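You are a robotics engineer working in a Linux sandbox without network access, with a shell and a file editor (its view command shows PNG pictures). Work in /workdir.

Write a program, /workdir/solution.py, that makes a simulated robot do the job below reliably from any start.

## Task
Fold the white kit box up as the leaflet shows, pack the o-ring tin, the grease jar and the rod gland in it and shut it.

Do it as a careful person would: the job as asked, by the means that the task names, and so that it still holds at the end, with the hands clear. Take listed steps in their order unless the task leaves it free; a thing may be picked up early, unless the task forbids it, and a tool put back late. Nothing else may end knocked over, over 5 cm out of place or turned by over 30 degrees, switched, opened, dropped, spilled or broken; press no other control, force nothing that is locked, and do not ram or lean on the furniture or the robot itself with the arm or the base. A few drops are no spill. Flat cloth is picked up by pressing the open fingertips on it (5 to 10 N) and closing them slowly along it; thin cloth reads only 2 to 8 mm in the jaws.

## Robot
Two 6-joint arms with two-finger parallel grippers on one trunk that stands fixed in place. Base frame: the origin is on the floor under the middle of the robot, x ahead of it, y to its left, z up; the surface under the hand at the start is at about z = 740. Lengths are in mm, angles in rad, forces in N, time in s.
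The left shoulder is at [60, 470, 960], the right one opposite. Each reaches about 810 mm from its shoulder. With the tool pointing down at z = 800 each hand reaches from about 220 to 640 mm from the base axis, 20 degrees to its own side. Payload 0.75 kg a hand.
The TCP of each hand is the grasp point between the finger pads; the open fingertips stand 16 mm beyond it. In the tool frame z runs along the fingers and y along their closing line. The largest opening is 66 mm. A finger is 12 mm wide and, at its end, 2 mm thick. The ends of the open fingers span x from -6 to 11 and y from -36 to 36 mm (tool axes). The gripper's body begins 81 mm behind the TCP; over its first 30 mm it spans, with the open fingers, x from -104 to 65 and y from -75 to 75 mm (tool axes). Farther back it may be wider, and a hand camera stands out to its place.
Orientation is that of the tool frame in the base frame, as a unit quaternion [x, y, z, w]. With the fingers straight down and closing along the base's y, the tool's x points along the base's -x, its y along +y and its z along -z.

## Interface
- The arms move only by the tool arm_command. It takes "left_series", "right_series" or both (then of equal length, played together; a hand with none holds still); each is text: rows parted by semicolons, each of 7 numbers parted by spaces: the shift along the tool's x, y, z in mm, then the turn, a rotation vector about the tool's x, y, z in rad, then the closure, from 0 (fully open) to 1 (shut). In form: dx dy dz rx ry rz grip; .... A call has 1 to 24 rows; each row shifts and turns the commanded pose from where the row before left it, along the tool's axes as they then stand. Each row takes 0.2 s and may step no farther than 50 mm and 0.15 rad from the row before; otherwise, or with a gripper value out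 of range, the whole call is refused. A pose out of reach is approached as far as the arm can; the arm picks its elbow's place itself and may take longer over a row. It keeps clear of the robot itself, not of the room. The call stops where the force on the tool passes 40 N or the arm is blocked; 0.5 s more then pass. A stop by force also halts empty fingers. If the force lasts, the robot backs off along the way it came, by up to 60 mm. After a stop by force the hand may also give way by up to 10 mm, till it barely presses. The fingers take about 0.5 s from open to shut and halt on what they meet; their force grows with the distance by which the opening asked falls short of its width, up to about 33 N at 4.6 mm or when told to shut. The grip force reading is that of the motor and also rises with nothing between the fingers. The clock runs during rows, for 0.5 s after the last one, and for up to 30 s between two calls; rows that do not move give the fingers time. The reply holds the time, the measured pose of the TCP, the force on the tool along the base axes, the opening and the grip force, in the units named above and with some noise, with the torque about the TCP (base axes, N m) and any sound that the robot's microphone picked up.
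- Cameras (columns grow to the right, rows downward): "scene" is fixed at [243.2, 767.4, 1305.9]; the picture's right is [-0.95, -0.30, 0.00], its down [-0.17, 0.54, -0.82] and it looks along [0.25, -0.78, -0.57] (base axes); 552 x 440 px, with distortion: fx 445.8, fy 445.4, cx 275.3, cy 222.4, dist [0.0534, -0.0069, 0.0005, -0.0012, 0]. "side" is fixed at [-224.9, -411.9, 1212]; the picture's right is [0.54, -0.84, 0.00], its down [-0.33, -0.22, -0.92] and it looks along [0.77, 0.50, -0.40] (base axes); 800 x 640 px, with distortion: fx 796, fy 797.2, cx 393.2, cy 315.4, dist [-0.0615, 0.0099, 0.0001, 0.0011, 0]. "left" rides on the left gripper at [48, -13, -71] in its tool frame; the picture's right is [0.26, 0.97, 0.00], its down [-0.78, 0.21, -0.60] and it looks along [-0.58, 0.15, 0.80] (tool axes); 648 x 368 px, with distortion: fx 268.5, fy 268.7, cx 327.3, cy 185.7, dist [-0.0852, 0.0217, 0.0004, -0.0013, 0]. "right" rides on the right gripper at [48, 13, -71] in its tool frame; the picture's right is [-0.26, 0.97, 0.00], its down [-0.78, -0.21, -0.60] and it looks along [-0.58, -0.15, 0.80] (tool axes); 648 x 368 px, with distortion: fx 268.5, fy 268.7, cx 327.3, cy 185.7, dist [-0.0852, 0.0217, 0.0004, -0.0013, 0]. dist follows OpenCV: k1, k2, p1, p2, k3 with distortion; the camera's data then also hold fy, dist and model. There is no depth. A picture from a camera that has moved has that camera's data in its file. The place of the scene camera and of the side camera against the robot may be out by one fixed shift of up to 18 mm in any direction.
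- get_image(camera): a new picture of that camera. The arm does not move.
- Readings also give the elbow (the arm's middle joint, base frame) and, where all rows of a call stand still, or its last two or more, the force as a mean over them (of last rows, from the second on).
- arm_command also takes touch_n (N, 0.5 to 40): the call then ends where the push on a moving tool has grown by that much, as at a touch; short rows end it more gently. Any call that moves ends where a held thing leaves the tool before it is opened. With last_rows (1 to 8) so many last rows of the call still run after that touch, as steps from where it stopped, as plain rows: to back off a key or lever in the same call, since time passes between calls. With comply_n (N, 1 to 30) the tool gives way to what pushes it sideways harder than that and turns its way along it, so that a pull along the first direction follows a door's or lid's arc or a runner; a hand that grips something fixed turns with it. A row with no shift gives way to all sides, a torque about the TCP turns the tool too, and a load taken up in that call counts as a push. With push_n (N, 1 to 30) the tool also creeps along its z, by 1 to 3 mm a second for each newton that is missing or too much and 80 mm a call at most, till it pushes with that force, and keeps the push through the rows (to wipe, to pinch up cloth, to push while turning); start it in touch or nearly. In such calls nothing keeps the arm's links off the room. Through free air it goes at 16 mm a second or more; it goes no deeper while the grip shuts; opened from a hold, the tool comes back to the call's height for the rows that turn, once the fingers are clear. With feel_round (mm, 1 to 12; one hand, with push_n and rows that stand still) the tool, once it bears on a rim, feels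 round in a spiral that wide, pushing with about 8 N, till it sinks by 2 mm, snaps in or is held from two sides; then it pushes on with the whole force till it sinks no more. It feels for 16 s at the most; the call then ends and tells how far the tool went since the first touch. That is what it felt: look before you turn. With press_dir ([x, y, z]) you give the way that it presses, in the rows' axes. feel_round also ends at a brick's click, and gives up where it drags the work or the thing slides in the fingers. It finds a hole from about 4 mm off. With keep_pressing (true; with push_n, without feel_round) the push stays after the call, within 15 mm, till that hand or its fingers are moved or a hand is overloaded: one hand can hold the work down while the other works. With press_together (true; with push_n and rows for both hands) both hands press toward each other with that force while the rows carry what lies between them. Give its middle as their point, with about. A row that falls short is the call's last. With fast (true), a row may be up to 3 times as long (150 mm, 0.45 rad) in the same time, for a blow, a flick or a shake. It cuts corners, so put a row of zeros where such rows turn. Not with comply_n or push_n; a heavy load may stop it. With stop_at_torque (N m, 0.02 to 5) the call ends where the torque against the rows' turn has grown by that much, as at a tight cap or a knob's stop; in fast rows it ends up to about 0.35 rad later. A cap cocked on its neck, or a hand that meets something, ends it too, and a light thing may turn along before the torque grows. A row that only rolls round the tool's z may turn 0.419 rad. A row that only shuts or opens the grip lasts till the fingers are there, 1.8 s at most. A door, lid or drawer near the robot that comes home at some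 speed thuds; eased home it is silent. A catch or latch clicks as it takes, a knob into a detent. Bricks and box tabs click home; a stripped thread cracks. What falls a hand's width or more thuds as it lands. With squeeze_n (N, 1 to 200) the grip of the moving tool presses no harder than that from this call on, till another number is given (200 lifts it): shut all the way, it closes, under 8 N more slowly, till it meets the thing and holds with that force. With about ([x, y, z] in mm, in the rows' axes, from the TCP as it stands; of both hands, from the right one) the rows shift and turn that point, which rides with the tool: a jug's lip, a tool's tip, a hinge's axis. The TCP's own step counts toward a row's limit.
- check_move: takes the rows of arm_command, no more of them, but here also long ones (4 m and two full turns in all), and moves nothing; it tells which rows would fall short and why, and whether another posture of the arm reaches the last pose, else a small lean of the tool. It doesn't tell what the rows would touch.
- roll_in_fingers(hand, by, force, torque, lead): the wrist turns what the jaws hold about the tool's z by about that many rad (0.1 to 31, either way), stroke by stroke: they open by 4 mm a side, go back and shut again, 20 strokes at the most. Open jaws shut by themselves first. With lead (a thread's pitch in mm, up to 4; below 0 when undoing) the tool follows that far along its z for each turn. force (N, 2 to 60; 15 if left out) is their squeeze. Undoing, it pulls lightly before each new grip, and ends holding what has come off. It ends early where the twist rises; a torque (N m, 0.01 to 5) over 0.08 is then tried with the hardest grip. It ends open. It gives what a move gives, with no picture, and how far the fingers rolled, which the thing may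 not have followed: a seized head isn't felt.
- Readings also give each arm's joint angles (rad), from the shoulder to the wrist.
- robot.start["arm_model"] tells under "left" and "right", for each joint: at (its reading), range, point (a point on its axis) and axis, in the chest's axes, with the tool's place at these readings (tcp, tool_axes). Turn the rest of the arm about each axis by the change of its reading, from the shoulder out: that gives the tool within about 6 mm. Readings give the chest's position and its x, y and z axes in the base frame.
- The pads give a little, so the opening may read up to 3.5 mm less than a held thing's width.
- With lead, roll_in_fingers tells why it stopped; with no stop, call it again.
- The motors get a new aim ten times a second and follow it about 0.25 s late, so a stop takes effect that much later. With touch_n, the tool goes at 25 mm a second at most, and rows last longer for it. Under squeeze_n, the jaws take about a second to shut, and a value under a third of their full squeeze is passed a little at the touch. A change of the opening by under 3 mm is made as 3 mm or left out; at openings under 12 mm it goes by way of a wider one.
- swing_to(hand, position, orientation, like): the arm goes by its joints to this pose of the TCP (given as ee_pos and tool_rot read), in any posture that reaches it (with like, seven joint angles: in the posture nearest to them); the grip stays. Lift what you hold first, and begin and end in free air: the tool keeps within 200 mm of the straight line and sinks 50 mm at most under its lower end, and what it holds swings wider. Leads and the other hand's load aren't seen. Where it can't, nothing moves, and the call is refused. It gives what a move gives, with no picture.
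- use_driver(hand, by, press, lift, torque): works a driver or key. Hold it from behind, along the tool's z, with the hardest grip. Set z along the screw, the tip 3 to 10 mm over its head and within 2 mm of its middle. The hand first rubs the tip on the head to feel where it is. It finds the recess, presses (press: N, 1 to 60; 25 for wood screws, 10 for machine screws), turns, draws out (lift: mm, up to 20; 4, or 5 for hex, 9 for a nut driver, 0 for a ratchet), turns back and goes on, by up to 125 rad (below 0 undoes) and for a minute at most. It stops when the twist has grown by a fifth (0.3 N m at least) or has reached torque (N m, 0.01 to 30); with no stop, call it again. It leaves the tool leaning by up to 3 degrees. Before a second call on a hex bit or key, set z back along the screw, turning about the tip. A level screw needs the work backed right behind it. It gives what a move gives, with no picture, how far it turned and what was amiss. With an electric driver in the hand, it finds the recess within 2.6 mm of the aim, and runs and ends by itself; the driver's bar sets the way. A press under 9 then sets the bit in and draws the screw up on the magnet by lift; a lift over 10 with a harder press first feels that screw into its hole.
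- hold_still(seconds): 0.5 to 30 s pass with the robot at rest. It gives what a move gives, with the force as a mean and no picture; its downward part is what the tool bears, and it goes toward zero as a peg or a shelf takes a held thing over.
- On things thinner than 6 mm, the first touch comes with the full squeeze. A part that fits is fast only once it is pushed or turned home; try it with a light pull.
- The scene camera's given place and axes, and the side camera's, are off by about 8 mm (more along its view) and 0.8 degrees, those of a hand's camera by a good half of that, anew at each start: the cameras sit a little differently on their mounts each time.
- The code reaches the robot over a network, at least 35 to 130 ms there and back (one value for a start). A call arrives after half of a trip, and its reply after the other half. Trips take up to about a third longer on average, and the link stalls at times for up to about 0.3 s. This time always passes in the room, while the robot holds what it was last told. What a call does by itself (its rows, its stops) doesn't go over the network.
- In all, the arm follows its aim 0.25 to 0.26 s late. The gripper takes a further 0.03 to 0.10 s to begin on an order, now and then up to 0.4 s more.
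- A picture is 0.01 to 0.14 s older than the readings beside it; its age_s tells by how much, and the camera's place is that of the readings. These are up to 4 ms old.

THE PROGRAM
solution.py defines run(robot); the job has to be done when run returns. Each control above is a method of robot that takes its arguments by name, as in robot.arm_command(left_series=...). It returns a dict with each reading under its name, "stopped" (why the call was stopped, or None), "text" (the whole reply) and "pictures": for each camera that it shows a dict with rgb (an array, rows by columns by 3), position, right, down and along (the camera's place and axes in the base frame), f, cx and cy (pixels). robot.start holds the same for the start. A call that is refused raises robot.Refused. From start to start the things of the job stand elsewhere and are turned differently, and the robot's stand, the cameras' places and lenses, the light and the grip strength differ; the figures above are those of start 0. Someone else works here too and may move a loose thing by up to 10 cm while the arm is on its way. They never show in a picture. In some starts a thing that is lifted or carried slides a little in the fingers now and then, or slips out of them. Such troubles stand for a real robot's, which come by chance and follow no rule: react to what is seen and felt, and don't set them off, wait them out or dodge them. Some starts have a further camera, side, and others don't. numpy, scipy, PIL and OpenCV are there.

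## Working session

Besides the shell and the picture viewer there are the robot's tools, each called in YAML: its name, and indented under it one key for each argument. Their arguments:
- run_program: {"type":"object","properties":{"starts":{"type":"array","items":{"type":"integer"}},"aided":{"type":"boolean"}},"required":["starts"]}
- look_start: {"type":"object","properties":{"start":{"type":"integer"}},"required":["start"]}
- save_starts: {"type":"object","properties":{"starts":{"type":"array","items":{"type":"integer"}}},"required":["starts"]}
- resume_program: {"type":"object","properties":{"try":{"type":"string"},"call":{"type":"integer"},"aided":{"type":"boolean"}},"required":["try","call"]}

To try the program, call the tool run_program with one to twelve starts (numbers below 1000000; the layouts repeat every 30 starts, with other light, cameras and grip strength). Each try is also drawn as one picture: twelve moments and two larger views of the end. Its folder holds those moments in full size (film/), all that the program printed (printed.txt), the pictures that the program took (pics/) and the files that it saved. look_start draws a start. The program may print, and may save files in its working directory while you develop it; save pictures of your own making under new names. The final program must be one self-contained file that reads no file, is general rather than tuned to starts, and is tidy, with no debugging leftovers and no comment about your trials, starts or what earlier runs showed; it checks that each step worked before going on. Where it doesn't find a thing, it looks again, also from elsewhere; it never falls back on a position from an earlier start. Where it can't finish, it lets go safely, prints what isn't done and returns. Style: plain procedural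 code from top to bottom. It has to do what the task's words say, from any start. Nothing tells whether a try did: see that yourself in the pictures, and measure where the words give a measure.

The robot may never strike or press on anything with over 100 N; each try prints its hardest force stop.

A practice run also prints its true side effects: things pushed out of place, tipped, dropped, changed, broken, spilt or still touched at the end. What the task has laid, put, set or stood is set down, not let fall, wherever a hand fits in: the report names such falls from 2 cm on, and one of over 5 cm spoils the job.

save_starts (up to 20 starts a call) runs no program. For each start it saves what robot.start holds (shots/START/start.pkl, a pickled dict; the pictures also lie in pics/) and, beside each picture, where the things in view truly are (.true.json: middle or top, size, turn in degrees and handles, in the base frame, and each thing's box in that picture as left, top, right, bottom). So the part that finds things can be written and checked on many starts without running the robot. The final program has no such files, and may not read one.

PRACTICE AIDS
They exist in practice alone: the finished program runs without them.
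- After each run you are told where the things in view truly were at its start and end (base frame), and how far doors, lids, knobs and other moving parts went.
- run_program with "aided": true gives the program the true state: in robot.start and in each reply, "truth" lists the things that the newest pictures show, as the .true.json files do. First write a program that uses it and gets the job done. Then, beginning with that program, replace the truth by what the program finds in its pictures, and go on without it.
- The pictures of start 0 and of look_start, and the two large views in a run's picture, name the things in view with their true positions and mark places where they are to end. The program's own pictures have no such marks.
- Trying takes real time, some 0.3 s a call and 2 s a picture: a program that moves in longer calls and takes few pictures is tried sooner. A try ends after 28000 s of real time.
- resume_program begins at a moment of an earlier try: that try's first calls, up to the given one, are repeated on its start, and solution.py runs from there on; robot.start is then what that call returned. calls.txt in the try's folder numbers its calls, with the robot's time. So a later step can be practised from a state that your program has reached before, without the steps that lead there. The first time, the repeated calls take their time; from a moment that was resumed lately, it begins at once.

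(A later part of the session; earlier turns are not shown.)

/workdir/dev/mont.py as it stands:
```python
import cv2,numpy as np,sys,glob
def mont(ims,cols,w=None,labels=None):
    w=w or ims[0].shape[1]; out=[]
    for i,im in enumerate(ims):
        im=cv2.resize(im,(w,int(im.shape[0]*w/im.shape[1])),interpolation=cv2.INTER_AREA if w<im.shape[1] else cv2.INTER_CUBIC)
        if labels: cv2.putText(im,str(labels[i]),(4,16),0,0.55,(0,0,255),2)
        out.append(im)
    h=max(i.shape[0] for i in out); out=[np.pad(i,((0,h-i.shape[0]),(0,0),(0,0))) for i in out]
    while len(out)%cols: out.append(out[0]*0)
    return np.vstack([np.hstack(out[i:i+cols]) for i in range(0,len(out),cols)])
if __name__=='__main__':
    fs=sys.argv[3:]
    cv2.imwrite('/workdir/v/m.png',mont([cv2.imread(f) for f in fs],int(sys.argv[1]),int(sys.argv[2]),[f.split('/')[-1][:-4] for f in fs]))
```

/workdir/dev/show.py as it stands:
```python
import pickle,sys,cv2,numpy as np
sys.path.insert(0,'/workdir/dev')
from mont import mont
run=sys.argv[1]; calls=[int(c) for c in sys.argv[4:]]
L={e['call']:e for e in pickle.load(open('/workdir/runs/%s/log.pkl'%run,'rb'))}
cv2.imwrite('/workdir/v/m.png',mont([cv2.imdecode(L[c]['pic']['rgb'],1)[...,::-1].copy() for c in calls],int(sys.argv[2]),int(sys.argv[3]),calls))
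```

run_program:
  starts: [108,198,228,258,288,318]
  aided: true

```text
start 108: the program ran to its end; ended at 1290 s after 637 calls; force stops 0; side effects: none; picture: runs/095_start108/film.png
truly, at the start (base frame, mm): white kit box middle [295.0, 168.0, 741.0], turned 42.0 degrees; o-ring tin middle [534.0, 3.0, 751.0], turned 76.0 degrees; white kit box inside top [294.0, 169.0, 743.0], turned 42.0 degrees; grease jar middle [551.0, -161.0, 752.0], turned -159.0 degrees; rod gland middle [391.0, -51.0, 751.0], turned 113.0 degrees; white kit box right side middle [386.0, 251.0, 741.0], turned to 0.0 degrees (shut 90.0, open 0.0); white kit box front wall middle [372.0, 85.0, 741.0], turned to -0.0 degrees (shut 90.0, open 0.0); white kit box right front ear middle [462.0, 168.0, 741.0], turned to -0.0 degrees (shut 90.0, open 0.0); white kit box wall top middle [392.0, 62.0, 741.0], turned to -0.0 degrees (shut 90.0, open 0.0); white kit box left front ear middle [281.0, 2.0, 741.0], turned to -0.0 degrees (shut 90.0, open 0.0); white kit box inner wall middle [412.0, 41.0, 741.0], turned to -0.0 degrees (shut 90.0, open 0.0); white kit box back wall middle [219.0, 252.0, 741.0], turned to -0.0 degrees (shut 90.0, open 0.0); white kit box right back ear middle [310.0, 334.0, 741.0], turned to 0.0 degrees (shut 90.0, open 0.0); white kit box left side middle [205.0, 85.0, 741.0], turned to 0.0 degrees (shut 90.0, open 0.0); white kit box left back ear middle [129.0, 168.0, 741.0], turned to 0.0 degrees (shut 90.0, open 0.0); white kit box lid middle [146.0, 332.0, 741.0], turned to 0.0 degrees (shut 90.0, open 0.0)
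truly, at the end (base frame, mm): white kit box middle [359.0, -12.0, 741.0], turned -14.0 degrees; o-ring tin middle [310.0, -9.0, 754.0], turned 97.0 degrees; white kit box inside top [359.0, -11.0, 743.0], turned -14.0 degrees; grease jar middle [368.0, -3.0, 755.0], turned 155.0 degrees; rod gland middle [410.0, -33.0, 754.0], turned 8.0 degrees; white kit box wall top middle [338.0, -93.0, 795.0], turned to 84.8 degrees (shut 90.0, open 0.0); white kit box front wall middle [337.0, -96.0, 768.0], turned to 89.5 degrees (shut 90.0, open 0.0); white kit box inner wall middle [339.0, -89.0, 769.0], turned to 94.4 degrees (shut 90.0, open 0.0); white kit box lid flap middle [340.0, -85.0, 771.0], turned to 86.9 degrees (shut 90.0, open 0.0); white kit box left front ear middle [273.0, -76.0, 768.0], turned to 89.6 degrees (shut 90.0, open 0.0); white kit box right front ear middle [403.0, -110.0, 768.0], turned to 89.6 degrees (shut 90.0, open 0.0); white kit box lid middle [360.0, -5.0, 794.0], turned to 92.8 degrees (shut 90.0, open 0.0); white kit box left lid wing middle [270.0, 14.0, 773.0], turned to 89.3 degrees (shut 90.0, open 0.0); white kit box left side middle [265.0, 12.0, 768.0], turned to 90.3 degrees (shut 90.0, open 0.0); white kit box right lid wing middle [449.0, -31.0, 773.0], turned to 88.2 degrees (shut 90.0, open 0.0); white kit box right side middle [452.0, -36.0, 768.0], turned to 89.7 degrees (shut 90.0, open 0.0)
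truly, parts that move: white kit box right side turns from 90 (shut) to 0 (open) degrees: 0 at the start, 0 to 151.2 on the way, 89.7 at the end; white kit box front wall turns from 90 (shut) to 0 (open) degrees: -0 at the start, -0.1 to 90.6 on the way, 89.5 at the end; white kit box right front ear turns from 90 (shut) to 0 (open) degrees: -0 at the start, -44 to 155.6 on the way, 89.6 at the end; white kit box wall top turns from 90 (shut) to 0 (open) degrees: -0 at the start, -0.1 to 98 on the way, 84.8 at the end; white kit box left front ear turns from 90 (shut) to 0 (open) degrees: -0 at the start, -71.2 to 156.3 on the way, 89.6 at the end; white kit box inner wall turns from 90 (shut) to 0 (open) degrees: -0 at the start, -0 to 108.6 on the way, 94.4 at the end; white kit box back wall turns from 90 (shut) to 0 (open) degrees: -0 at the start, -3.5 to 90.5 on the way, 87.6 at the end; white kit box right back ear turns from 90 (shut) to 0 (open) degrees: 0 at the start, -43.9 to 156.6 on the way, 89.5 at the end
The box is folded, packed and shut.

start 198: the program ran to its end; ended at 1296 s after 640 calls; force stops 0; side effects: none; picture: runs/095_start198/film.png
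truly, at the start (base frame, mm): white kit box middle [295.0, 168.0, 741.0], turned 42.0 degrees; o-ring tin middle [534.0, 3.0, 751.0], turned 76.0 degrees; white kit box inside top [294.0, 169.0, 743.0], turned 42.0 degrees; grease jar middle [551.0, -161.0, 752.0], turned -159.0 degrees; rod gland middle [391.0, -51.0, 751.0], turned 113.0 degrees; white kit box right side middle [386.0, 251.0, 741.0], turned to 0.0 degrees (shut 90.0, open 0.0); white kit box right front ear middle [462.0, 168.0, 741.0], turned to -0.0 degrees (shut 90.0, open 0.0); white kit box front wall middle [372.0, 85.0, 741.0], turned to -0.0 degrees (shut 90.0, open 0.0); white kit box right back ear middle [310.0, 334.0, 741.0], turned to 0.0 degrees (shut 90.0, open 0.0); white kit box wall top middle [392.0, 62.0, 741.0], turned to -0.0 degrees (shut 90.0, open 0.0); white kit box back wall middle [219.0, 252.0, 741.0], turned to -0.0 degrees (shut 90.0, open 0.0); white kit box inner wall middle [412.0, 41.0, 741.0], turned to -0.0 degrees (shut 90.0, open 0.0); white kit box left side middle [205.0, 85.0, 741.0], turned to 0.0 degrees (shut 90.0, open 0.0); white kit box left front ear middle [281.0, 2.0, 741.0], turned to -0.0 degrees (shut 90.0, open 0.0); white kit box left back ear middle [129.0, 168.0, 741.0], turned to 0.0 degrees (shut 90.0, open 0.0); white kit box right lid wing middle [227.0, 410.0, 741.0], turned to 0.0 degrees (shut 90.0, open 0.0)
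truly, at the end (base frame, mm): white kit box middle [354.0, -11.0, 741.0], turned -15.0 degrees; o-ring tin middle [305.0, -5.0, 754.0], turned 72.0 degrees; white kit box inside top [354.0, -9.0, 743.0], turned -15.0 degrees; grease jar middle [361.0, 1.0, 755.0], turned 155.0 degrees; rod gland middle [403.0, -34.0, 754.0], turned 7.0 degrees; white kit box wall top middle [333.0, -92.0, 795.0], turned to 84.6 degrees (shut 90.0, open 0.0); white kit box front wall middle [332.0, -95.0, 768.0], turned to 89.5 degrees (shut 90.0, open 0.0); white kit box inner wall middle [334.0, -88.0, 769.0], turned to 94.6 degrees (shut 90.0, open 0.0); white kit box lid flap middle [335.0, -84.0, 772.0], turned to 87.1 degrees (shut 90.0, open 0.0); white kit box left front ear middle [268.0, -75.0, 768.0], turned to 89.6 degrees (shut 90.0, open 0.0); white kit box right front ear middle [398.0, -108.0, 768.0], turned to 89.6 degrees (shut 90.0, open 0.0); white kit box lid middle [356.0, -4.0, 794.0], turned to 92.7 degrees (shut 90.0, open 0.0); white kit box left lid wing middle [265.0, 16.0, 773.0], turned to 89.1 degrees (shut 90.0, open 0.0); white kit box left side middle [260.0, 14.0, 768.0], turned to 89.6 degrees (shut 90.0, open 0.0); white kit box right lid wing middle [444.0, -30.0, 773.0], turned to 88.6 degrees (shut 90.0, open 0.0); white kit box right side middle [447.0, -35.0, 768.0], turned to 89.7 degrees (shut 90.0, open 0.0)
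truly, parts that move: white kit box right side turns from 90 (shut) to 0 (open) degrees: 0 at the start, 0 to 152.7 on the way, 89.7 at the end; white kit box right front ear turns from 90 (shut) to 0 (open) degrees: -0 at the start, -49.2 to 156.4 on the way, 89.6 at the end; white kit box front wall turns from 90 (shut) to 0 (open) degrees: -0 at the start, -0.5 to 90.5 on the way, 89.5 at the end; white kit box right back ear turns from 90 (shut) to 0 (open) degrees: 0 at the start, -49.1 to 157.3 on the way, 89.7 at the end; white kit box wall top turns from 90 (shut) to 0 (open) degrees: -0 at the start, -0.1 to 98.1 on the way, 84.6 at the end; white kit box back wall turns from 90 (shut) to 0 (open) degrees: -0 at the start, -2.5 to 90.5 on the way, 87.6 at the end; white kit box inner wall turns from 90 (shut) to 0 (open) degrees: -0 at the start, -0 to 108.3 on the way, 94.6 at the end; white kit box left side turns from 90 (shut) to 0 (open) degrees: 0 at the start, 0 to 158.7 on the way, 89.6 at the end
packing the o-ring tin: the jaws missed the o-ring tin; trying again
The box is folded, packed and shut.

start 228: the program ran to its end; ended at 1240 s after 618 calls; force stops 0; side effects: none; picture: runs/095_start228/film.png
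truly, at the start (base frame, mm): white kit box middle [296.0, 168.0, 741.0], turned 42.0 degrees; o-ring tin middle [534.0, 3.0, 751.0], turned 75.0 degrees; white kit box inside top [294.0, 169.0, 743.0], turned 42.0 degrees; grease jar middle [551.0, -161.0, 752.0], turned -159.0 degrees; rod gland middle [391.0, -51.0, 751.0], turned 113.0 degrees; white kit box left front ear middle [281.0, 2.0, 741.0], turned to -0.0 degrees (shut 90.0, open 0.0); white kit box inner wall middle [412.0, 41.0, 741.0], turned to -0.0 degrees (shut 90.0, open 0.0); white kit box wall top middle [392.0, 62.0, 741.0], turned to -0.0 degrees (shut 90.0, open 0.0); white kit box front wall middle [372.0, 84.0, 741.0], turned to -0.0 degrees (shut 90.0, open 0.0); white kit box left side middle [205.0, 85.0, 741.0], turned to 0.0 degrees (shut 90.0, open 0.0); white kit box back wall middle [219.0, 252.0, 741.0], turned to -0.0 degrees (shut 90.0, open 0.0); white kit box right side middle [386.0, 251.0, 741.0], turned to 0.0 degrees (shut 90.0, open 0.0); white kit box right front ear middle [462.0, 168.0, 741.0], turned to -0.0 degrees (shut 90.0, open 0.0); white kit box right back ear middle [310.0, 334.0, 741.0], turned to 0.0 degrees (shut 90.0, open 0.0); white kit box left back ear middle [129.0, 168.0, 741.0], turned to 0.0 degrees (shut 90.0, open 0.0); white kit box lid middle [146.0, 332.0, 741.0], turned to 0.0 degrees (shut 90.0, open 0.0)
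truly, at the end (base frame, mm): white kit box middle [355.0, -14.0, 741.0], turned -15.0 degrees; o-ring tin middle [304.0, -9.0, 754.0], turned 15.0 degrees; grease jar middle [363.0, -2.0, 755.0], turned 155.0 degrees; rod gland middle [405.0, -35.0, 754.0], turned 27.0 degrees; white kit box wall top middle [334.0, -94.0, 795.0], turned to 85.0 degrees (shut 90.0, open 0.0); white kit box front wall middle [333.0, -97.0, 768.0], turned to 89.5 degrees (shut 90.0, open 0.0); white kit box lid flap middle [336.0, -86.0, 772.0], turned to 87.2 degrees (shut 90.0, open 0.0); white kit box inner wall middle [335.0, -91.0, 769.0], turned to 94.2 degrees (shut 90.0, open 0.0); white kit box left front ear middle [269.0, -77.0, 768.0], turned to 89.6 degrees (shut 90.0, open 0.0); white kit box right front ear middle [399.0, -111.0, 768.0], turned to 89.6 degrees (shut 90.0, open 0.0); white kit box lid middle [357.0, -7.0, 794.0], turned to 92.5 degrees (shut 90.0, open 0.0); white kit box left lid wing middle [267.0, 14.0, 774.0], turned to 89.5 degrees (shut 90.0, open 0.0); white kit box left side middle [262.0, 11.0, 768.0], turned to 90.2 degrees (shut 90.0, open 0.0); white kit box right lid wing middle [445.0, -33.0, 774.0], turned to 89.4 degrees (shut 90.0, open 0.0); white kit box right side middle [449.0, -38.0, 768.0], turned to 89.9 degrees (shut 90.0, open 0.0); white kit box left back ear middle [312.0, 84.0, 768.0], turned to 89.5 degrees (shut 90.0, open 0.0)
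truly, parts that move: white kit box left front ear turns from 90 (shut) to 0 (open) degrees: -0 at the start, -70.7 to 156.8 on the way, 89.6 at the end; white kit box inner wall turns from 90 (shut) to 0 (open) degrees: -0 at the start, -0 to 110.2 on the way, 94.2 at the end; white kit box wall top turns from 90 (shut) to 0 (open) degrees: -0 at the start, -0.2 to 98.2 on the way, 85 at the end; white kit box front wall turns from 90 (shut) to 0 (open) degrees: -0 at the start, -0.1 to 90.5 on the way, 89.5 at the end; white kit box left side turns from 90 (shut) to 0 (open) degrees: 0 at the start, 0 to 158.8 on the way, 90.2 at the end; white kit box back wall turns from 90 (shut) to 0 (open) degrees: -0 at the start, -2.2 to 90.5 on the way, 87.6 at the end; white kit box right side turns from 90 (shut) to 0 (open) degrees: 0 at the start, 0 to 152.5 on the way, 89.9 at the end; white kit box right front ear turns from 90 (shut) to 0 (open) degrees: -0 at the start, -48.5 to 156.3 on the way, 89.6 at the end
The box is folded, packed and shut.

start 258: the program ran to its end; ended at 1349 s after 682 calls; force stops 0; side effects: none; picture: runs/095_start258/film.png
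truly, at the start (base frame, mm): white kit box middle [295.0, 168.0, 741.0], turned 42.0 degrees; o-ring tin middle [534.0, 3.0, 751.0], turned 76.0 degrees; white kit box inside top [294.0, 169.0, 743.0], turned 42.0 degrees; grease jar middle [551.0, -161.0, 752.0], turned -159.0 degrees; rod gland middle [391.0, -51.0, 751.0], turned 113.0 degrees; white kit box right side middle [386.0, 251.0, 741.0], turned to 0.0 degrees (shut 90.0, open 0.0); white kit box right front ear middle [462.0, 168.0, 741.0], turned to -0.0 degrees (shut 90.0, open 0.0); white kit box front wall middle [372.0, 85.0, 741.0], turned to -0.0 degrees (shut 90.0, open 0.0); white kit box left front ear middle [281.0, 2.0, 741.0], turned to -0.0 degrees (shut 90.0, open 0.0); white kit box wall top middle [392.0, 62.0, 741.0], turned to -0.0 degrees (shut 90.0, open 0.0); white kit box right back ear middle [310.0, 334.0, 741.0], turned to 0.0 degrees (shut 90.0, open 0.0); white kit box inner wall middle [412.0, 41.0, 741.0], turned to -0.0 degrees (shut 90.0, open 0.0); white kit box back wall middle [219.0, 252.0, 741.0], turned to -0.0 degrees (shut 90.0, open 0.0); white kit box left side middle [205.0, 85.0, 741.0], turned to 0.0 degrees (shut 90.0, open 0.0); white kit box left back ear middle [129.0, 168.0, 741.0], turned to 0.0 degrees (shut 90.0, open 0.0); white kit box right lid wing middle [227.0, 410.0, 741.0], turned to 0.0 degrees (shut 90.0, open 0.0)
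truly, at the end (base frame, mm): white kit box middle [355.0, -9.0, 741.0], turned -14.0 degrees; o-ring tin middle [307.0, -6.0, 754.0], turned 57.0 degrees; white kit box inside top [355.0, -8.0, 743.0], turned -14.0 degrees; grease jar middle [361.0, 3.0, 755.0], turned 156.0 degrees; rod gland middle [403.0, -32.0, 754.0], turned 8.0 degrees; white kit box wall top middle [334.0, -90.0, 795.0], turned to 85.0 degrees (shut 90.0, open 0.0); white kit box front wall middle [333.0, -93.0, 768.0], turned to 89.5 degrees (shut 90.0, open 0.0); white kit box lid flap middle [336.0, -82.0, 772.0], turned to 87.2 degrees (shut 90.0, open 0.0); white kit box inner wall middle [335.0, -86.0, 769.0], turned to 94.2 degrees (shut 90.0, open 0.0); white kit box left front ear middle [269.0, -73.0, 768.0], turned to 89.6 degrees (shut 90.0, open 0.0); white kit box right front ear middle [399.0, -107.0, 768.0], turned to 89.6 degrees (shut 90.0, open 0.0); white kit box lid middle [356.0, -2.0, 794.0], turned to 92.5 degrees (shut 90.0, open 0.0); white kit box left lid wing middle [266.0, 17.0, 774.0], turned to 88.8 degrees (shut 90.0, open 0.0); white kit box left side middle [261.0, 15.0, 768.0], turned to 89.9 degrees (shut 90.0, open 0.0); white kit box right lid wing middle [445.0, -28.0, 774.0], turned to 89.2 degrees (shut 90.0, open 0.0); white kit box right side middle [448.0, -33.0, 768.0], turned to 90.1 degrees (shut 90.0, open 0.0)
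truly, parts that move: white kit box right side turns from 90 (shut) to 0 (open) degrees: 0 at the start, 0 to 151.7 on the way, 90.1 at the end; white kit box right front ear turns from 90 (shut) to 0 (open) degrees: -0 at the start, -45.8 to 155.8 on the way, 89.6 at the end; white kit box front wall turns from 90 (shut) to 0 (open) degrees: -0 at the start, -0.4 to 90.5 on the way, 89.5 at the end; white kit box left front ear turns from 90 (shut) to 0 (open) degrees: -0 at the start, -74 to 156.5 on the way, 89.6 at the end; white kit box wall top turns from 90 (shut) to 0 (open) degrees: -0 at the start, -0.3 to 97.7 on the way, 85 at the end; white kit box right back ear turns from 90 (shut) to 0 (open) degrees: 0 at the start, -45.8 to 156.8 on the way, 89.5 at the end; white kit box inner wall turns from 90 (shut) to 0 (open) degrees: -0 at the start, -0 to 109.6 on the way, 94.2 at the end; white kit box back wall turns from 90 (shut) to 0 (open) degrees: -0 at the start, -3.7 to 90.5 on the way, 87.6 at the end
packing the o-ring tin: the o-ring tin is not where it should be; trying again
packing the o-ring tin: the o-ring tin is not where it should be; trying again
The box is folded, packed and shut.

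start 288: the program ran to its end; ended at 1295 s after 631 calls; force stops 0; side effects: none; picture: runs/095_start288/film.png
truly, at the start (base frame, mm): white kit box middle [296.0, 168.0, 741.0], turned 42.0 degrees; o-ring tin middle [534.0, 3.0, 751.0], turned 75.0 degrees; white kit box inside top [294.0, 169.0, 743.0], turned 42.0 degrees; grease jar middle [551.0, -161.0, 752.0], turned -159.0 degrees; rod gland middle [391.0, -51.0, 751.0], turned 113.0 degrees; white kit box left front ear middle [281.0, 2.0, 741.0], turned to -0.0 degrees (shut 90.0, open 0.0); white kit box right side middle [386.0, 251.0, 741.0], turned to 0.0 degrees (shut 90.0, open 0.0); white kit box right front ear middle [462.0, 168.0, 741.0], turned to -0.0 degrees (shut 90.0, open 0.0); white kit box front wall middle [372.0, 84.0, 741.0], turned to -0.0 degrees (shut 90.0, open 0.0); white kit box inner wall middle [412.0, 41.0, 741.0], turned to -0.0 degrees (shut 90.0, open 0.0); white kit box wall top middle [392.0, 62.0, 741.0], turned to -0.0 degrees (shut 90.0, open 0.0); white kit box right back ear middle [310.0, 334.0, 741.0], turned to 0.0 degrees (shut 90.0, open 0.0); white kit box back wall middle [219.0, 252.0, 741.0], turned to -0.0 degrees (shut 90.0, open 0.0); white kit box left side middle [205.0, 85.0, 741.0], turned to 0.0 degrees (shut 90.0, open 0.0); white kit box left back ear middle [129.0, 168.0, 741.0], turned to 0.0 degrees (shut 90.0, open 0.0); white kit box right lid wing middle [227.0, 410.0, 741.0], turned to 0.0 degrees (shut 90.0, open 0.0)
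truly, at the end (base frame, mm): white kit box middle [357.0, -9.0, 741.0], turned -14.0 degrees; o-ring tin middle [307.0, -7.0, 754.0], turned 16.0 degrees; grease jar middle [366.0, 0.0, 755.0], turned 155.0 degrees; rod gland middle [407.0, -32.0, 754.0], turned 8.0 degrees; white kit box wall top middle [337.0, -90.0, 795.0], turned to 85.0 degrees (shut 90.0, open 0.0); white kit box front wall middle [336.0, -94.0, 768.0], turned to 89.5 degrees (shut 90.0, open 0.0); white kit box lid flap middle [339.0, -82.0, 772.0], turned to 87.2 degrees (shut 90.0, open 0.0); white kit box inner wall middle [338.0, -87.0, 769.0], turned to 94.2 degrees (shut 90.0, open 0.0); white kit box left front ear middle [272.0, -74.0, 768.0], turned to 89.6 degrees (shut 90.0, open 0.0); white kit box right front ear middle [402.0, -107.0, 768.0], turned to 89.6 degrees (shut 90.0, open 0.0); white kit box lid middle [359.0, -2.0, 794.0], turned to 92.6 degrees (shut 90.0, open 0.0); white kit box left lid wing middle [269.0, 17.0, 774.0], turned to 88.6 degrees (shut 90.0, open 0.0); white kit box left side middle [264.0, 14.0, 768.0], turned to 90.2 degrees (shut 90.0, open 0.0); white kit box right lid wing middle [448.0, -28.0, 774.0], turned to 88.5 degrees (shut 90.0, open 0.0); white kit box right side middle [451.0, -33.0, 768.0], turned to 90.1 degrees (shut 90.0, open 0.0); white kit box left back ear middle [313.0, 88.0, 768.0], turned to 89.5 degrees (shut 90.0, open 0.0)
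truly, parts that move: white kit box left front ear turns from 90 (shut) to 0 (open) degrees: -0 at the start, -71.2 to 156.6 on the way, 89.6 at the end; white kit box right side turns from 90 (shut) to 0 (open) degrees: 0 at the start, 0 to 158.4 on the way, 90.1 at the end; white kit box right front ear turns from 90 (shut) to 0 (open) degrees: -0 at the start, -69.4 to 156.4 on the way, 89.6 at the end; white kit box front wall turns from 90 (shut) to 0 (open) degrees: -0 at the start, -0.1 to 90.5 on the way, 89.5 at the end; white kit box inner wall turns from 90 (shut) to 0 (open) degrees: -0 at the start, -0 to 109.6 on the way, 94.2 at the end; white kit box wall top turns from 90 (shut) to 0 (open) degrees: -0 at the start, -0.1 to 98.2 on the way, 85 at the end; white kit box right back ear turns from 90 (shut) to 0 (open) degrees: 0 at the start, -66.8 to 156.7 on the way, 89.5 at the end; white kit box back wall turns from 90 (shut) to 0 (open) degrees: -0 at the start, -4.3 to 90.5 on the way, 87.6 at the end
The box is folded, packed and shut.

start 318: the program ran to its end; ended at 1301 s after 660 calls; force stops 0; side effects: none; picture: runs/095_start318/film.png
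truly, at the start (base frame, mm): white kit box middle [296.0, 168.0, 741.0], turned 42.0 degrees; o-ring tin middle [534.0, 3.0, 751.0], turned 75.0 degrees; white kit box inside top [294.0, 169.0, 743.0], turned 42.0 degrees; grease jar middle [551.0, -161.0, 752.0], turned -159.0 degrees; rod gland middle [391.0, -51.0, 751.0], turned 113.0 degrees; white kit box right side middle [386.0, 251.0, 741.0], turned to 0.0 degrees (shut 90.0, open 0.0); white kit box right front ear middle [462.0, 168.0, 741.0], turned to -0.0 degrees (shut 90.0, open 0.0); white kit box right back ear middle [310.0, 334.0, 741.0], turned to 0.0 degrees (shut 90.0, open 0.0); white kit box front wall middle [372.0, 84.0, 741.0], turned to -0.0 degrees (shut 90.0, open 0.0); white kit box left front ear middle [281.0, 2.0, 741.0], turned to -0.0 degrees (shut 90.0, open 0.0); white kit box back wall middle [219.0, 252.0, 741.0], turned to -0.0 degrees (shut 90.0, open 0.0); white kit box wall top middle [392.0, 62.0, 741.0], turned to -0.0 degrees (shut 90.0, open 0.0); white kit box inner wall middle [412.0, 41.0, 741.0], turned to -0.0 degrees (shut 90.0, open 0.0); leaflet middle [592.0, 477.0, 873.0], turned -42.0 degrees; white kit box right lid wing middle [227.0, 410.0, 741.0], turned to 0.0 degrees (shut 90.0, open 0.0); white kit box left side middle [205.0, 85.0, 741.0], turned to 0.0 degrees (shut 90.0, open 0.0)
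truly, at the end (base frame, mm): white kit box middle [356.0, -12.0, 741.0], turned -15.0 degrees; o-ring tin middle [309.0, -9.0, 754.0], turned 117.0 degrees; white kit box inside top [357.0, -10.0, 743.0], turned -15.0 degrees; grease jar middle [365.0, -2.0, 755.0], turned 155.0 degrees; rod gland middle [406.0, -33.0, 754.0], turned 7.0 degrees; white kit box wall top middle [335.0, -92.0, 795.0], turned to 84.5 degrees (shut 90.0, open 0.0); white kit box front wall middle [335.0, -96.0, 768.0], turned to 89.5 degrees (shut 90.0, open 0.0); white kit box inner wall middle [336.0, -89.0, 769.0], turned to 94.7 degrees (shut 90.0, open 0.0); white kit box lid flap middle [337.0, -84.0, 772.0], turned to 87.1 degrees (shut 90.0, open 0.0); white kit box left front ear middle [270.0, -75.0, 768.0], turned to 89.6 degrees (shut 90.0, open 0.0); white kit box right front ear middle [401.0, -109.0, 768.0], turned to 89.6 degrees (shut 90.0, open 0.0); white kit box lid middle [358.0, -5.0, 794.0], turned to 92.7 degrees (shut 90.0, open 0.0); white kit box left lid wing middle [268.0, 15.0, 773.0], turned to 89.1 degrees (shut 90.0, open 0.0); white kit box left side middle [263.0, 13.0, 768.0], turned to 89.7 degrees (shut 90.0, open 0.0); white kit box right lid wing middle [447.0, -31.0, 773.0], turned to 88.1 degrees (shut 90.0, open 0.0); white kit box right side middle [450.0, -36.0, 768.0], turned to 89.7 degrees (shut 90.0, open 0.0)
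truly, parts that move: white kit box right side turns from 90 (shut) to 0 (open) degrees: 0 at the start, 0 to 153.3 on the way, 89.7 at the end; white kit box right front ear turns from 90 (shut) to 0 (open) degrees: -0 at the start, -51.4 to 156.3 on the way, 89.6 at the end; white kit box right back ear turns from 90 (shut) to 0 (open) degrees: 0 at the start, -51.3 to 156.9 on the way, 89.5 at the end; white kit box front wall turns from 90 (shut) to 0 (open) degrees: -0 at the start, -0.3 to 90.5 on the way, 89.5 at the end; white kit box left front ear turns from 90 (shut) to 0 (open) degrees: -0 at the start, -71.1 to 155.9 on the way, 89.6 at the end; white kit box back wall turns from 90 (shut) to 0 (open) degrees: -0 at the start, -3.8 to 90.5 on the way, 87.6 at the end; white kit box wall top turns from 90 (shut) to 0 (open) degrees: -0 at the start, -0.1 to 98.2 on the way, 84.5 at the end; white kit box inner wall turns from 90 (shut) to 0 (open) degrees: -0 at the start, -0 to 109.4 on the way, 94.7 at the end
The box is folded, packed and shut.
```

```bash
cd /workdir; grep -n "items\|>>\|print\|pick_up/" runs/095_start258/log.txt | cut -c1-200 | tail -42
```

```text
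466:#551 * items o0.53(662,-230)e1,-7
467:#551 * print packing the o-ring tin: the o-ring tin is not where it should be; trying again
473:#559     find_items/travel r t=1119 at [  57.1 -223.   290.4] err [0.4 1.3 0.4] F [-12.9, -8.4, -6.6] op 66.0 d 485
474:#561     find_items/travel r t=1121 at [ -5.5 -64.3 261.1] err [0.2 0.5 1.1] F [-12.2, -19.3, -7.7] op 66.0 d 562
475:#563     find_items/travel r t=1124 at [ -27.1 -215.9  265.5] err [-0.8 -0.9  0.5] F [7.2, 10.9, 3.2] op 66.0 d 394
476:#563 * items o0.82(665,-229)e4,-6 g0.95(580,-241)e3,-4 r0.82(632,-159)e4,-6
477:#564     pick_up/look_down_on/travel r t=1128 at [ 321.7 -176.3   97.4] err [0.3 1.4 0.4] F [-13.6, -5.0, 4.8] op 66.0 d 521
478:#565 * items o0.56(661,-229)e0,-6
479:#566     park/pick_up/move r t=1130 at [ 344.7 -137.7   21.6] err [0.1 1.2 1.3] F [-5.6, -1.7, 4.7] op 66.0 d 559
488:#578     find_items/travel r t=1150 at [  55.7 -224.4  290.8] err [-0.8  0.   0.8] F [-12.3, -9.3, -6.7] op 63.6 d 485
489:#580     find_items/travel r t=1153 at [ -5.8 -64.  259.9] err [-0.1  1.  -0.1] F [-11.9, -19.2, -7.9] op 63.6 d 562
490:#582     find_items/travel r t=1156 at [ -27.3 -215.7  264.3] err [-0.8 -0.7 -0.7] F [8.0, 11.1, 3.5] op 63.6 d 394
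491:#582 * items o0.94(531,-159)e3,-5 g0.94(580,-241)e3,-4 r0.83(632,-158)e4,-5
492:#583     pick_up/look_down_on/travel r t=1159 at [ 189.1 -114.8  108.2] err [-1.6  0.7 -0.4] F [-15.4, -10.4, 1.7] op 63.6 d 527
493:#584 * items o0.96(532,-158)e4,-4
494:#585     pack/pick_up/move r t=1162 at [ 202.  -101.2   19.7] err [-1.1 -0.7 -0.6] F [3.9, 3.2, 4.6] op 63.6 d 539
503:#598     find_items/travel r t=1186 at [  57.5 -224.5  289.5] err [ 0.2  0.2 -0.5] F [-11.9, -9.2, -5.7] op 64.2 d 485
504:#600     find_items/travel r t=1188 at [ -3.6 -65.9 257.6] err [ 1.6 -0.6 -2.4] F [-12.0, -20.1, -6.4] op 64.2 d 562
505:#602     find_items/travel r t=1192 at [ -27.  -214.8  263.7] err [-1.2  0.6 -1.3] F [7.8, 11.4, 2.8] op 64.2 d 394
506:#602 * items o0.91(314,-5)e7,-1 g0.93(581,-241)e4,-4 r0.82(632,-158)e4,-5
507:#603     pick_up/look_down_on/travel r t=1195 at [ 258.7 -180.6  110.6] err [ 1.  -0.6  2. ] F [-16.6, -7.5, 1.7] op 64.2 d 531
508:#604 * items g0.95(581,-240)e4,-3
509:#605     pack/pick_up/move r t=1198 at [ 272.6 -169.6   18.8] err [ 0.6 -1.4 -1.5] F [5.0, 1.7, 4.1] op 64.2 d 542
518:#617     find_items/travel r t=1221 at [  57.5 -222.7  289.9] err [-0.2  0.2 -0.1] F [-12.1, -9.7, -6.8] op 65.6 d 485
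519:#619     find_items/travel r t=1223 at [ -4.5 -63.2 261.5] err [0.5 0.3 1.5] F [-12.0, -19.4, -8.2] op 65.6 d 562
520:#621     find_items/travel r t=1226 at [ -23.4 -215.   264.6] err [ 2.  -1.3 -0.4] F [7.9, 10.7, 4.2] op 65.6 d 394
521:#621 * items o0.87(313,-5)e6,-0 g0.92(368,3)e7,-1 r0.83(632,-158)e4,-5
522:#622     pick_up/look_down_on/travel r t=1230 at [ 269.  -102.7   98.9] err [ 0.7  0.9 -1.3] F [-16.0, -9.3, 2.2] op 65.6 d 530
523:#623 * items r0.86(632,-157)e4,-4
524:#624     park/pick_up/move r t=1233 at [297.9 -76.4  18.2] err [-0.5 -2.1 -2.2] F [-20.7, -12.3, 5.3] op 65.6 d 569
533:#636     find_items/travel r t=1251 at [  59.  -223.6  290.5] err [ 1.1 -0.3  0.5] F [-12.4, -8.4, -6.8] op 65.8 d 485
534:#638     find_items/travel r t=1254 at [ -4.2 -63.4 259.6] err [ 0.6  0.6 -0.4] F [-12.3, -20.4, -6.5] op 65.8 d 562
535:#640     find_items/travel r t=1257 at [ -25.6 -214.3  266. ] err [-0.4 -0.2  1. ] F [8.0, 10.6, 3.2] op 65.8 d 394
536:#640 * items o0.89(312,-5)e5,0 g0.92(368,3)e7,-1 r0.86(558,-172)e3,-5
537:#641     pick_up/look_down_on/travel r t=1260 at [ 219.4 -117.6  108.2] err [-0.3  1.3 -0.4] F [-16.4, -11.1, 1.1] op 65.8 d 542
538:#642 * items r0.88(559,-171)e4,-4
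539:#643     pack/pick_up/move r t=1263 at [ 232.7 -106.8   17.1] err [-0.7 -2.  -3.2] F [-4.7, -3.0, 4.8] op 65.8 d 555
548:#655     find_items/travel r t=1286 at [  57.6 -224.1  290.7] err [0.7 1.1 0.7] F [-12.4, -10.1, -6.7] op 65.8 d 485
549:#657     find_items/travel r t=1288 at [ -4.1 -65.6 258.8] err [ 1.3  0.1 -1.2] F [-12.2, -18.9, -7.8] op 65.8 d 562
550:#659     find_items/travel r t=1292 at [ -25.1 -215.7  263.5] err [ 1.1  0.2 -1.5] F [7.5, 11.0, 3.2] op 65.8 d 394
551:#659 * items o0.86(314,-5)e7,-1 g0.92(369,4)e7,-1 r0.72(410,-32)e6,-3
578:#682 * print The box is folded, packed and shut.
```

```bash
cd /workdir && python3 dev/show.py 095_start258 2 648 551 565 584 560
```

```text
(no output)
```

View /workdir/v/m.png

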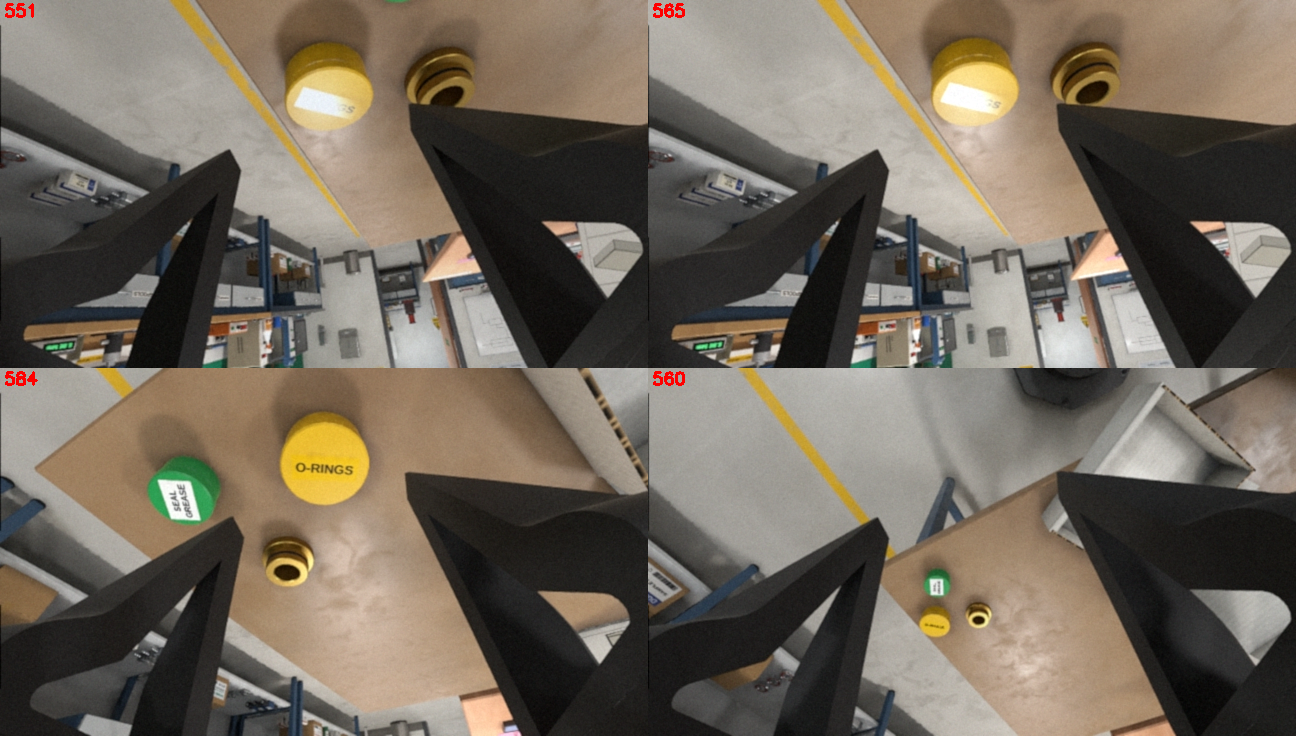

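```bash
cd /workdir && cat w/mkitems.py w/it7.py w/base.py; sed -n 1,165p src/c_see.py
```

```text
exec(open('/workdir/w/base.py').read())
for f in ('c2_fit','c3_items','d_look'): exec(open('/workdir/src/%s.py'%f).read())
out=[]
for f in sorted(glob.glob('/workdir/runs/08[89]*/log.pkl')+glob.glob('/workdir/runs/09*/log.pkl')):
    run=f.split('/')[-2]
    for e in pickle.load(open(f,'rb')):
        if e['cam']=='right' and ('find_items' in e['tag'][-3:] or 'look_down_on' in e['tag'][-3:]):
            vars(S).update(pickle.loads(e['S'])); S.reply=e['reply']
            tr={t['name']:np.array(t['centre']) for t in e['truth'] or [] if t['name'] in ITEMS}
            out.append(dict(run=run,call=e['call'],kind='find' if 'find_items' in e['tag'][-3:] else 'down',pic=e['pic'],camera=tool('right')@S.mount['right'],mount=S.mount['right'],op=S.reply['right_opening'],truth=tr,items=dict(S.items),box=S.box,locked=bool(S.locked)))
pickle.dump(out,open('/workdir/w/items.pkl','wb')); print(len(out))
import sys; args=sys.argv[1:]; sys.argv=sys.argv[:1]
__name__='x'; exec(open('/workdir/w/it4.py').read())
if args: exec(open(args[0]).read())
R={n:[] for n in ITEMS}; F={n:[] for n in ITEMS}; Tr={n:[] for n in ITEMS}
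for i,d in enumerate(L):
    v=view_of(d)
    if d['kind']=='down':
        T=d['camera']@inverse(d['mount']); p=apply(T,(0,0,80))
        n=min(ITEMS,key=lambda n:np.linalg.norm(d['items'][n][:2]-p[:2]))
        f,p=spot_item(v,n,d['items'][n],110)
        if n in d['truth'] and np.linalg.norm(p[:2]-d['truth'][n][:2])<25: R[n].append((i,f,*(p-d['items'][n])[:2]))
        else: F[n].append((round(float(f),2),i))
    else:
        for n in ('o-ring tin','rod gland'):
            f,p=spot_item(v,n,(450,-150),280)
            if n in d['truth'] and np.linalg.norm(p[:2]-d['truth'][n][:2])<25: Tr[n].append(f)
            else: F[n].append((round(float(f),2),i))
for n in ('o-ring tin','rod gland'):
    a=np.array(R[n]); print(args,n,len(a),'down',np.percentile(a[:,1]*100,[0,1,2,5,10,50]).round(),'sd',np.percentile(abs(a[:,2:]),90,axis=0),'find',np.percentile(np.array(Tr[n])*100,[5,10,25,50]).round(),[(int(r[0]),round(float(r[1]),2)) for r in a[a[:,1].argsort()[:4]]],'false',sorted(F[n])[::-1][:4])
import sys,pickle,glob,os,time
for f in ('a_geom','b_arm','c_see'): exec(open('/workdir/src/%s.py'%f).read())
np.set_printoptions(precision=1, suppress=True, linewidth=220)
def note(*a): pass
def short(n): return ''.join(w[0] for w in n.split())
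def decode(p): return {**p,'rgb':cv2.imdecode(p['rgb'],1)}
sys.path.insert(0,'/workdir/dev')
from mont import mont
RUNS=[os.path.basename(f)[4:-4] for f in sorted(glob.glob('/workdir/w/set_*.pkl'))]
def load(run): return pickle.load(open('/workdir/w/set_%s.pkl'%run,'rb'))
def truth_angles(d): return {n:(d['true_angles'][n] if (n in d['seen'] or n not in [ear(1,1),ear(-1,1)]) else d['angles'][n]) for n in PANELS}


# ---------------------------------------------------------------- cameras

def camera_pose(picture):
    """The camera's pose as given with its picture."""
    U, _, V = np.linalg.svd(np.column_stack([picture['right'], picture['down'], picture['along']]))
    return pose(U @ V, picture['position'])


def project(picture, camera, points):
    """Pixels of points, for a camera at a pose in the points' frame."""
    P = apply(inverse(camera), points)
    depth = np.maximum(P[..., 2], 1e-3)
    x, y = P[..., 0] / depth, P[..., 1] / depth
    k1, k2, p1, p2, k3 = picture['dist']
    r = np.minimum(x * x + y * y, 3)
    k = 1 + k1 * r + k2 * r ** 2 + k3 * r ** 3
    return np.stack([picture['f'] * (x * k + 2 * p1 * x * y + p2 * (r + 2 * x * x)) + picture['cx'],
                     picture['fy'] * (y * k + 2 * p2 * x * y + p1 * (r + 2 * y * y)) + picture['cy']], -1)


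def sample(image, pixels, outside=np.nan):
    return map_coordinates(image, [pixels[..., 1], pixels[..., 0]], order=1, cval=outside)


def edge_normals(picture, camera, points, along, outward):
    """Pixels of points on edges, and the edges' outward normals in the picture."""
    u = project(picture, camera, points)
    t = project(picture, camera, points + 0.3 * along) - u
    n = t[:, ::-1] * (1, -1) / (np.linalg.norm(t, axis=1, keepdims=True) + 1e-12)
    return u, n * np.sign(((project(picture, camera, points + 0.3 * outward) - u) * n).sum(1))[:, None]


def robust_fit(residuals, x, steps, prior, scale, rounds):
    """Gauss-Newton from x with a prior (an inverse covariance) about zero; gives x, what the data say of it,
    and the residuals."""
    for _ in range(rounds):
        r = residuals(x)
        J = np.array([(residuals(x + d) - r) / d.sum() for d in np.diag(steps)]).T
        w = 1 / (1 + (r / (2 * scale)) ** 2) / scale ** 2
        information = J.T @ (J * w[:, None])
        x = x - np.linalg.solve(information + prior, J.T @ (w * r) + prior @ x)
    return x, information, residuals(x)


NUDGE_STEPS = [1e-4] * 3 + [0.01] * 3


def nominal_mount(hand):
    s = 1 if hand == 'left' else -1
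    return pose(rz(90 - s * 14.85) @ rx(-36.65), (48, -13 * s, -71))


def fit_mount(hand, picture):
    """The hand camera's pose in the tool frame, from the outlines of the open fingers; and how well they fit."""
    y = OPEN / 2
    edges = [((0, y, 16.07), (5.6, y, 16.07), (0, 0, 1)), ((-2.8, y + 0.2, 14.07), (-16.3, y + 3.9, -23.9), (-1, 0, 0)),
             ((8.3, y + 3.36, 13.07), (13.4, y + 14, -11.9), (1, 1, 0))]
    edges = np.r_[edges, np.array(edges) * (1, -1, 1)]
    points, along, outward = np.array([(a + (b - a) * u, unit(b - a), n) for a, b, n in edges
                                       for u in np.linspace(0, 1, 10)]).transpose(1, 0, 2)
    grey = cv2.GaussianBlur(picture['rgb'].astype(np.float32).mean(2), (0, 0), 0.6)
    mount, x = nominal_mount(hand), np.zeros(6)
    for reach in (30, 22, 15, 8, 4, 2, 2):
        u, n = edge_normals(picture, mount @ nudge(x), points, along, outward)
        offsets = np.arange(-reach - 2, reach + 2.01, 0.25)
        profile = sample(grey, u[:, None] + n[:, None] * offsets[:, None], 0)
        rise = np.where(profile[:, :-16] > 75, 0, profile[:, 12:-4] - profile[:, 4:-12])
        found, seen = u + n * offsets[8:-8][rise.argmax(1)][:, None], rise.max(1) > 25
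        x, _, r = robust_fit(lambda x: ((project(picture, mount @ nudge(x), points) - found) * n).sum(1)[seen],
                             x, NUDGE_STEPS, np.diag([200.0] * 3 + [0.28] * 3) ** 2, reach / 5, 3)
    return mount @ nudge(x), np.sum(abs(r) < 0.8) / len(points)


def finger_mask(picture, mount, opening):
    """The pixels that a hand's own fingers cover."""
    tip = [(-2.1, 0, 16), (7.7, 0, 16), (7.7, 2, 16), (-2.1, 2, 16), (-22, 5, -40), (19, 5, -40), (19, 26, -40),
           (-22, 26, -40)]
    root = [(x, y, z) for x in (-26, 21) for y, z in ((5, -40), (28, -40), (28, -62), (4, -62))]
    mask = np.zeros(picture['rgb'].shape[:2], np.uint8)
    for part in (tip, root):
        for s in (1, -1):
            corners = (np.array(part) + (0, opening / 2, 0)) * (1, s, 1)
            points = np.array([a + (b - a) * u for a in corners for b in corners for u in (0, 0.25, 0.5)])
            pixels = np.clip(project(picture, mount, points), -3000, 3000).astype(np.int32)
            cv2.fillConvexPoly(mask, cv2.convexHull(pixels), 1)
    return cv2.dilate(mask, np.ones((5, 5))) > 0


def take_picture(name):
    return dict(heard(S.robot.get_image(camera=name))['pictures'][name])


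# ---------------------------------------------------------------- calibrating the arms on the flat blank

RIM, SLIT, CREASE = range(3)
BLANK_RIM = [[(0, -198.4), (35, -198.4)], [(38, -201.4), (68, -201.4)], [(71, -198.4), (91.4, -198.4), (94.1, -143)],
             [(99.5, -143), (138.5, -143), (148, -123), (147.7, -83.3)], [(149.5, -83.3), (149.5, 83.3)],
             [(147.3, 83.3), (147, 123.5), (137.3, 143), (104, 143)],
             [(104.7, 150.2), (115.6, 159.9), (123.6, 171), (130.9, 184.5), (136, 195.7), (135.3, 276.7), (91.5, 293.9)],
             [(85.6, 303), (74.7, 344.8), (0, 344.8)]]
BLANK_SLITS = [[(38, -79.7), (68, -79.7)], [(99, -88), (99, -136)], [(97.7, 88), (97.7, 136)]]
BLANK_CREASES = [[(96.2, -75), (96.2, 75)], [(0, 86.4), (90, 86.4)], [(103, 83.2), (143, 83.2)],
                 [(103, -82.6), (143, -82.6)], [(0, 139.4), (85, 139.4)], [(91, 152), (91, 288)], [(0, 300.2), (80, 300.2)]]


def blank_marks():
    """Points on the lines of the flat blank, with each line's direction, outward normal and kind."""
    marks = []
    for kind, chains in enumerate((BLANK_RIM, BLANK_SLITS, BLANK_CREASES)):
        for a, b in (pair for chain in chains for pair in zip(np.array(chain), np.array(chain[1:]))):
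            length, t = np.linalg.norm(b - a), unit(b - a)
            n = max(1, int((length - 3) / 5))
            for u in (np.arange(n) - (n - 1) / 2) * 5 + length / 2:
                marks += [(*((a + t * u) * (s, 1)), CARD, t[1] * s, -t[0], 0, kind) for s in (1, -1)]
    marks = np.array(marks)
    return marks[:, :3], np.cross(UP, marks[:, 3:6]), marks[:, 3:6], marks[:, 6].astype(int)


def find_marks(picture, light, camera, marks, reach):
    """Search across each mark of the blank for its line in the picture: where, the normal, and whether found."""
    points, along, outward, kind = marks
    u, n = edge_normals(picture, camera, points, along, outward)
    offsets = np.arange(-reach - 5, reach + 5.01, 0.5)
    pixels = u[:, None] + n[:, None] * offsets[:, None]
    profile = np.mean([sample(light, pixels + (n[:, ::-1] * (k, -k))[:, None]) for k in (-1.5, 0, 1.5)], 0)

    def at(*steps):
        return np.mean([profile[:, 10 + k:len(offsets) - 10 + k] for k in steps], 0)

    beside = np.minimum(at(-10), at(10))
    rim = np.where(at(-6) > 0.72, at(-2) - at(2), 0) / 0.13
    slit = np.where(beside > 0.72, beside - at(-2, 0, 2), 0) / 0.13
    groove = at(-3, -1, 1, 3)
    crease = np.where((groove > 0.65) & (abs(at(-10) - at(10)) < 0.06), at(-10, -9, 9, 10) - groove, 0) / 0.03
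    score = np.nan_to_num(np.choose(kind[:, None], [rim, slit, crease])) * np.isfinite(at(-10, 0, 10))
    offsets, each = offsets[10:-10], np.arange(len(points))
    best = (score * (1 - 0.3 * (offsets / reach) ** 2)).argmax(1)
    seen = (score[each, best] > 1) & (best > 0) & (best < len(offsets) - 1) & (apply(inverse(camera), points)[:, 2] > 20)
    best = np.clip(best, 1, len(offsets) - 2)
    best = np.clip(best - 1 + np.argmax([score[each, best + k] for k in (-1, 0, 1)], 0), 1, len(offsets) - 2)
    a, b, c = (score[each, best + k] for k in (-1, 0, 1))
    offset = offsets[best] + 0.5 * np.clip((a - c) / (2 * (a - 2 * b + c) - 1e-9), -0.5, 0.5)
    return u + n * offset[:, None], n, seen & (a > 0) & (c > 0)


def fit_blank(picture, light, camera, prior, reaches):
    """The camera's pose over the flat blank, what the picture says of it, and how many marks fit."""
    marks, x = blank_marks(), np.zeros(6)
    for reach in reaches:
        found, n, seen = find_marks(picture, light, camera @ nudge(x), marks, reach)
        seen &= (marks[3] != CREASE) | (reach <= 8)
        points, found, n = marks[0][seen], found[seen], (n * np.where(marks[3] == CREASE, 0.5, 1)[:, None])[seen]
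        x, information, r = robust_fit(lambda x: ((project(picture, camera @ nudge(x), points) - found) * n).sum(1),
                                       x, NUDGE_STEPS, prior, max(0.6, reach / 3), 2)
    return camera @ nudge(x), information, np.sum(abs(r) < 1)


def box_state():
    return np.array([np.arctan2(S.box[1, 0], S.box[0, 0]), S.box[0, 3], S.box[1, 3]])


def box_at(state):
    return on_table(state[1], state[2], np.degrees(state[0]))
```

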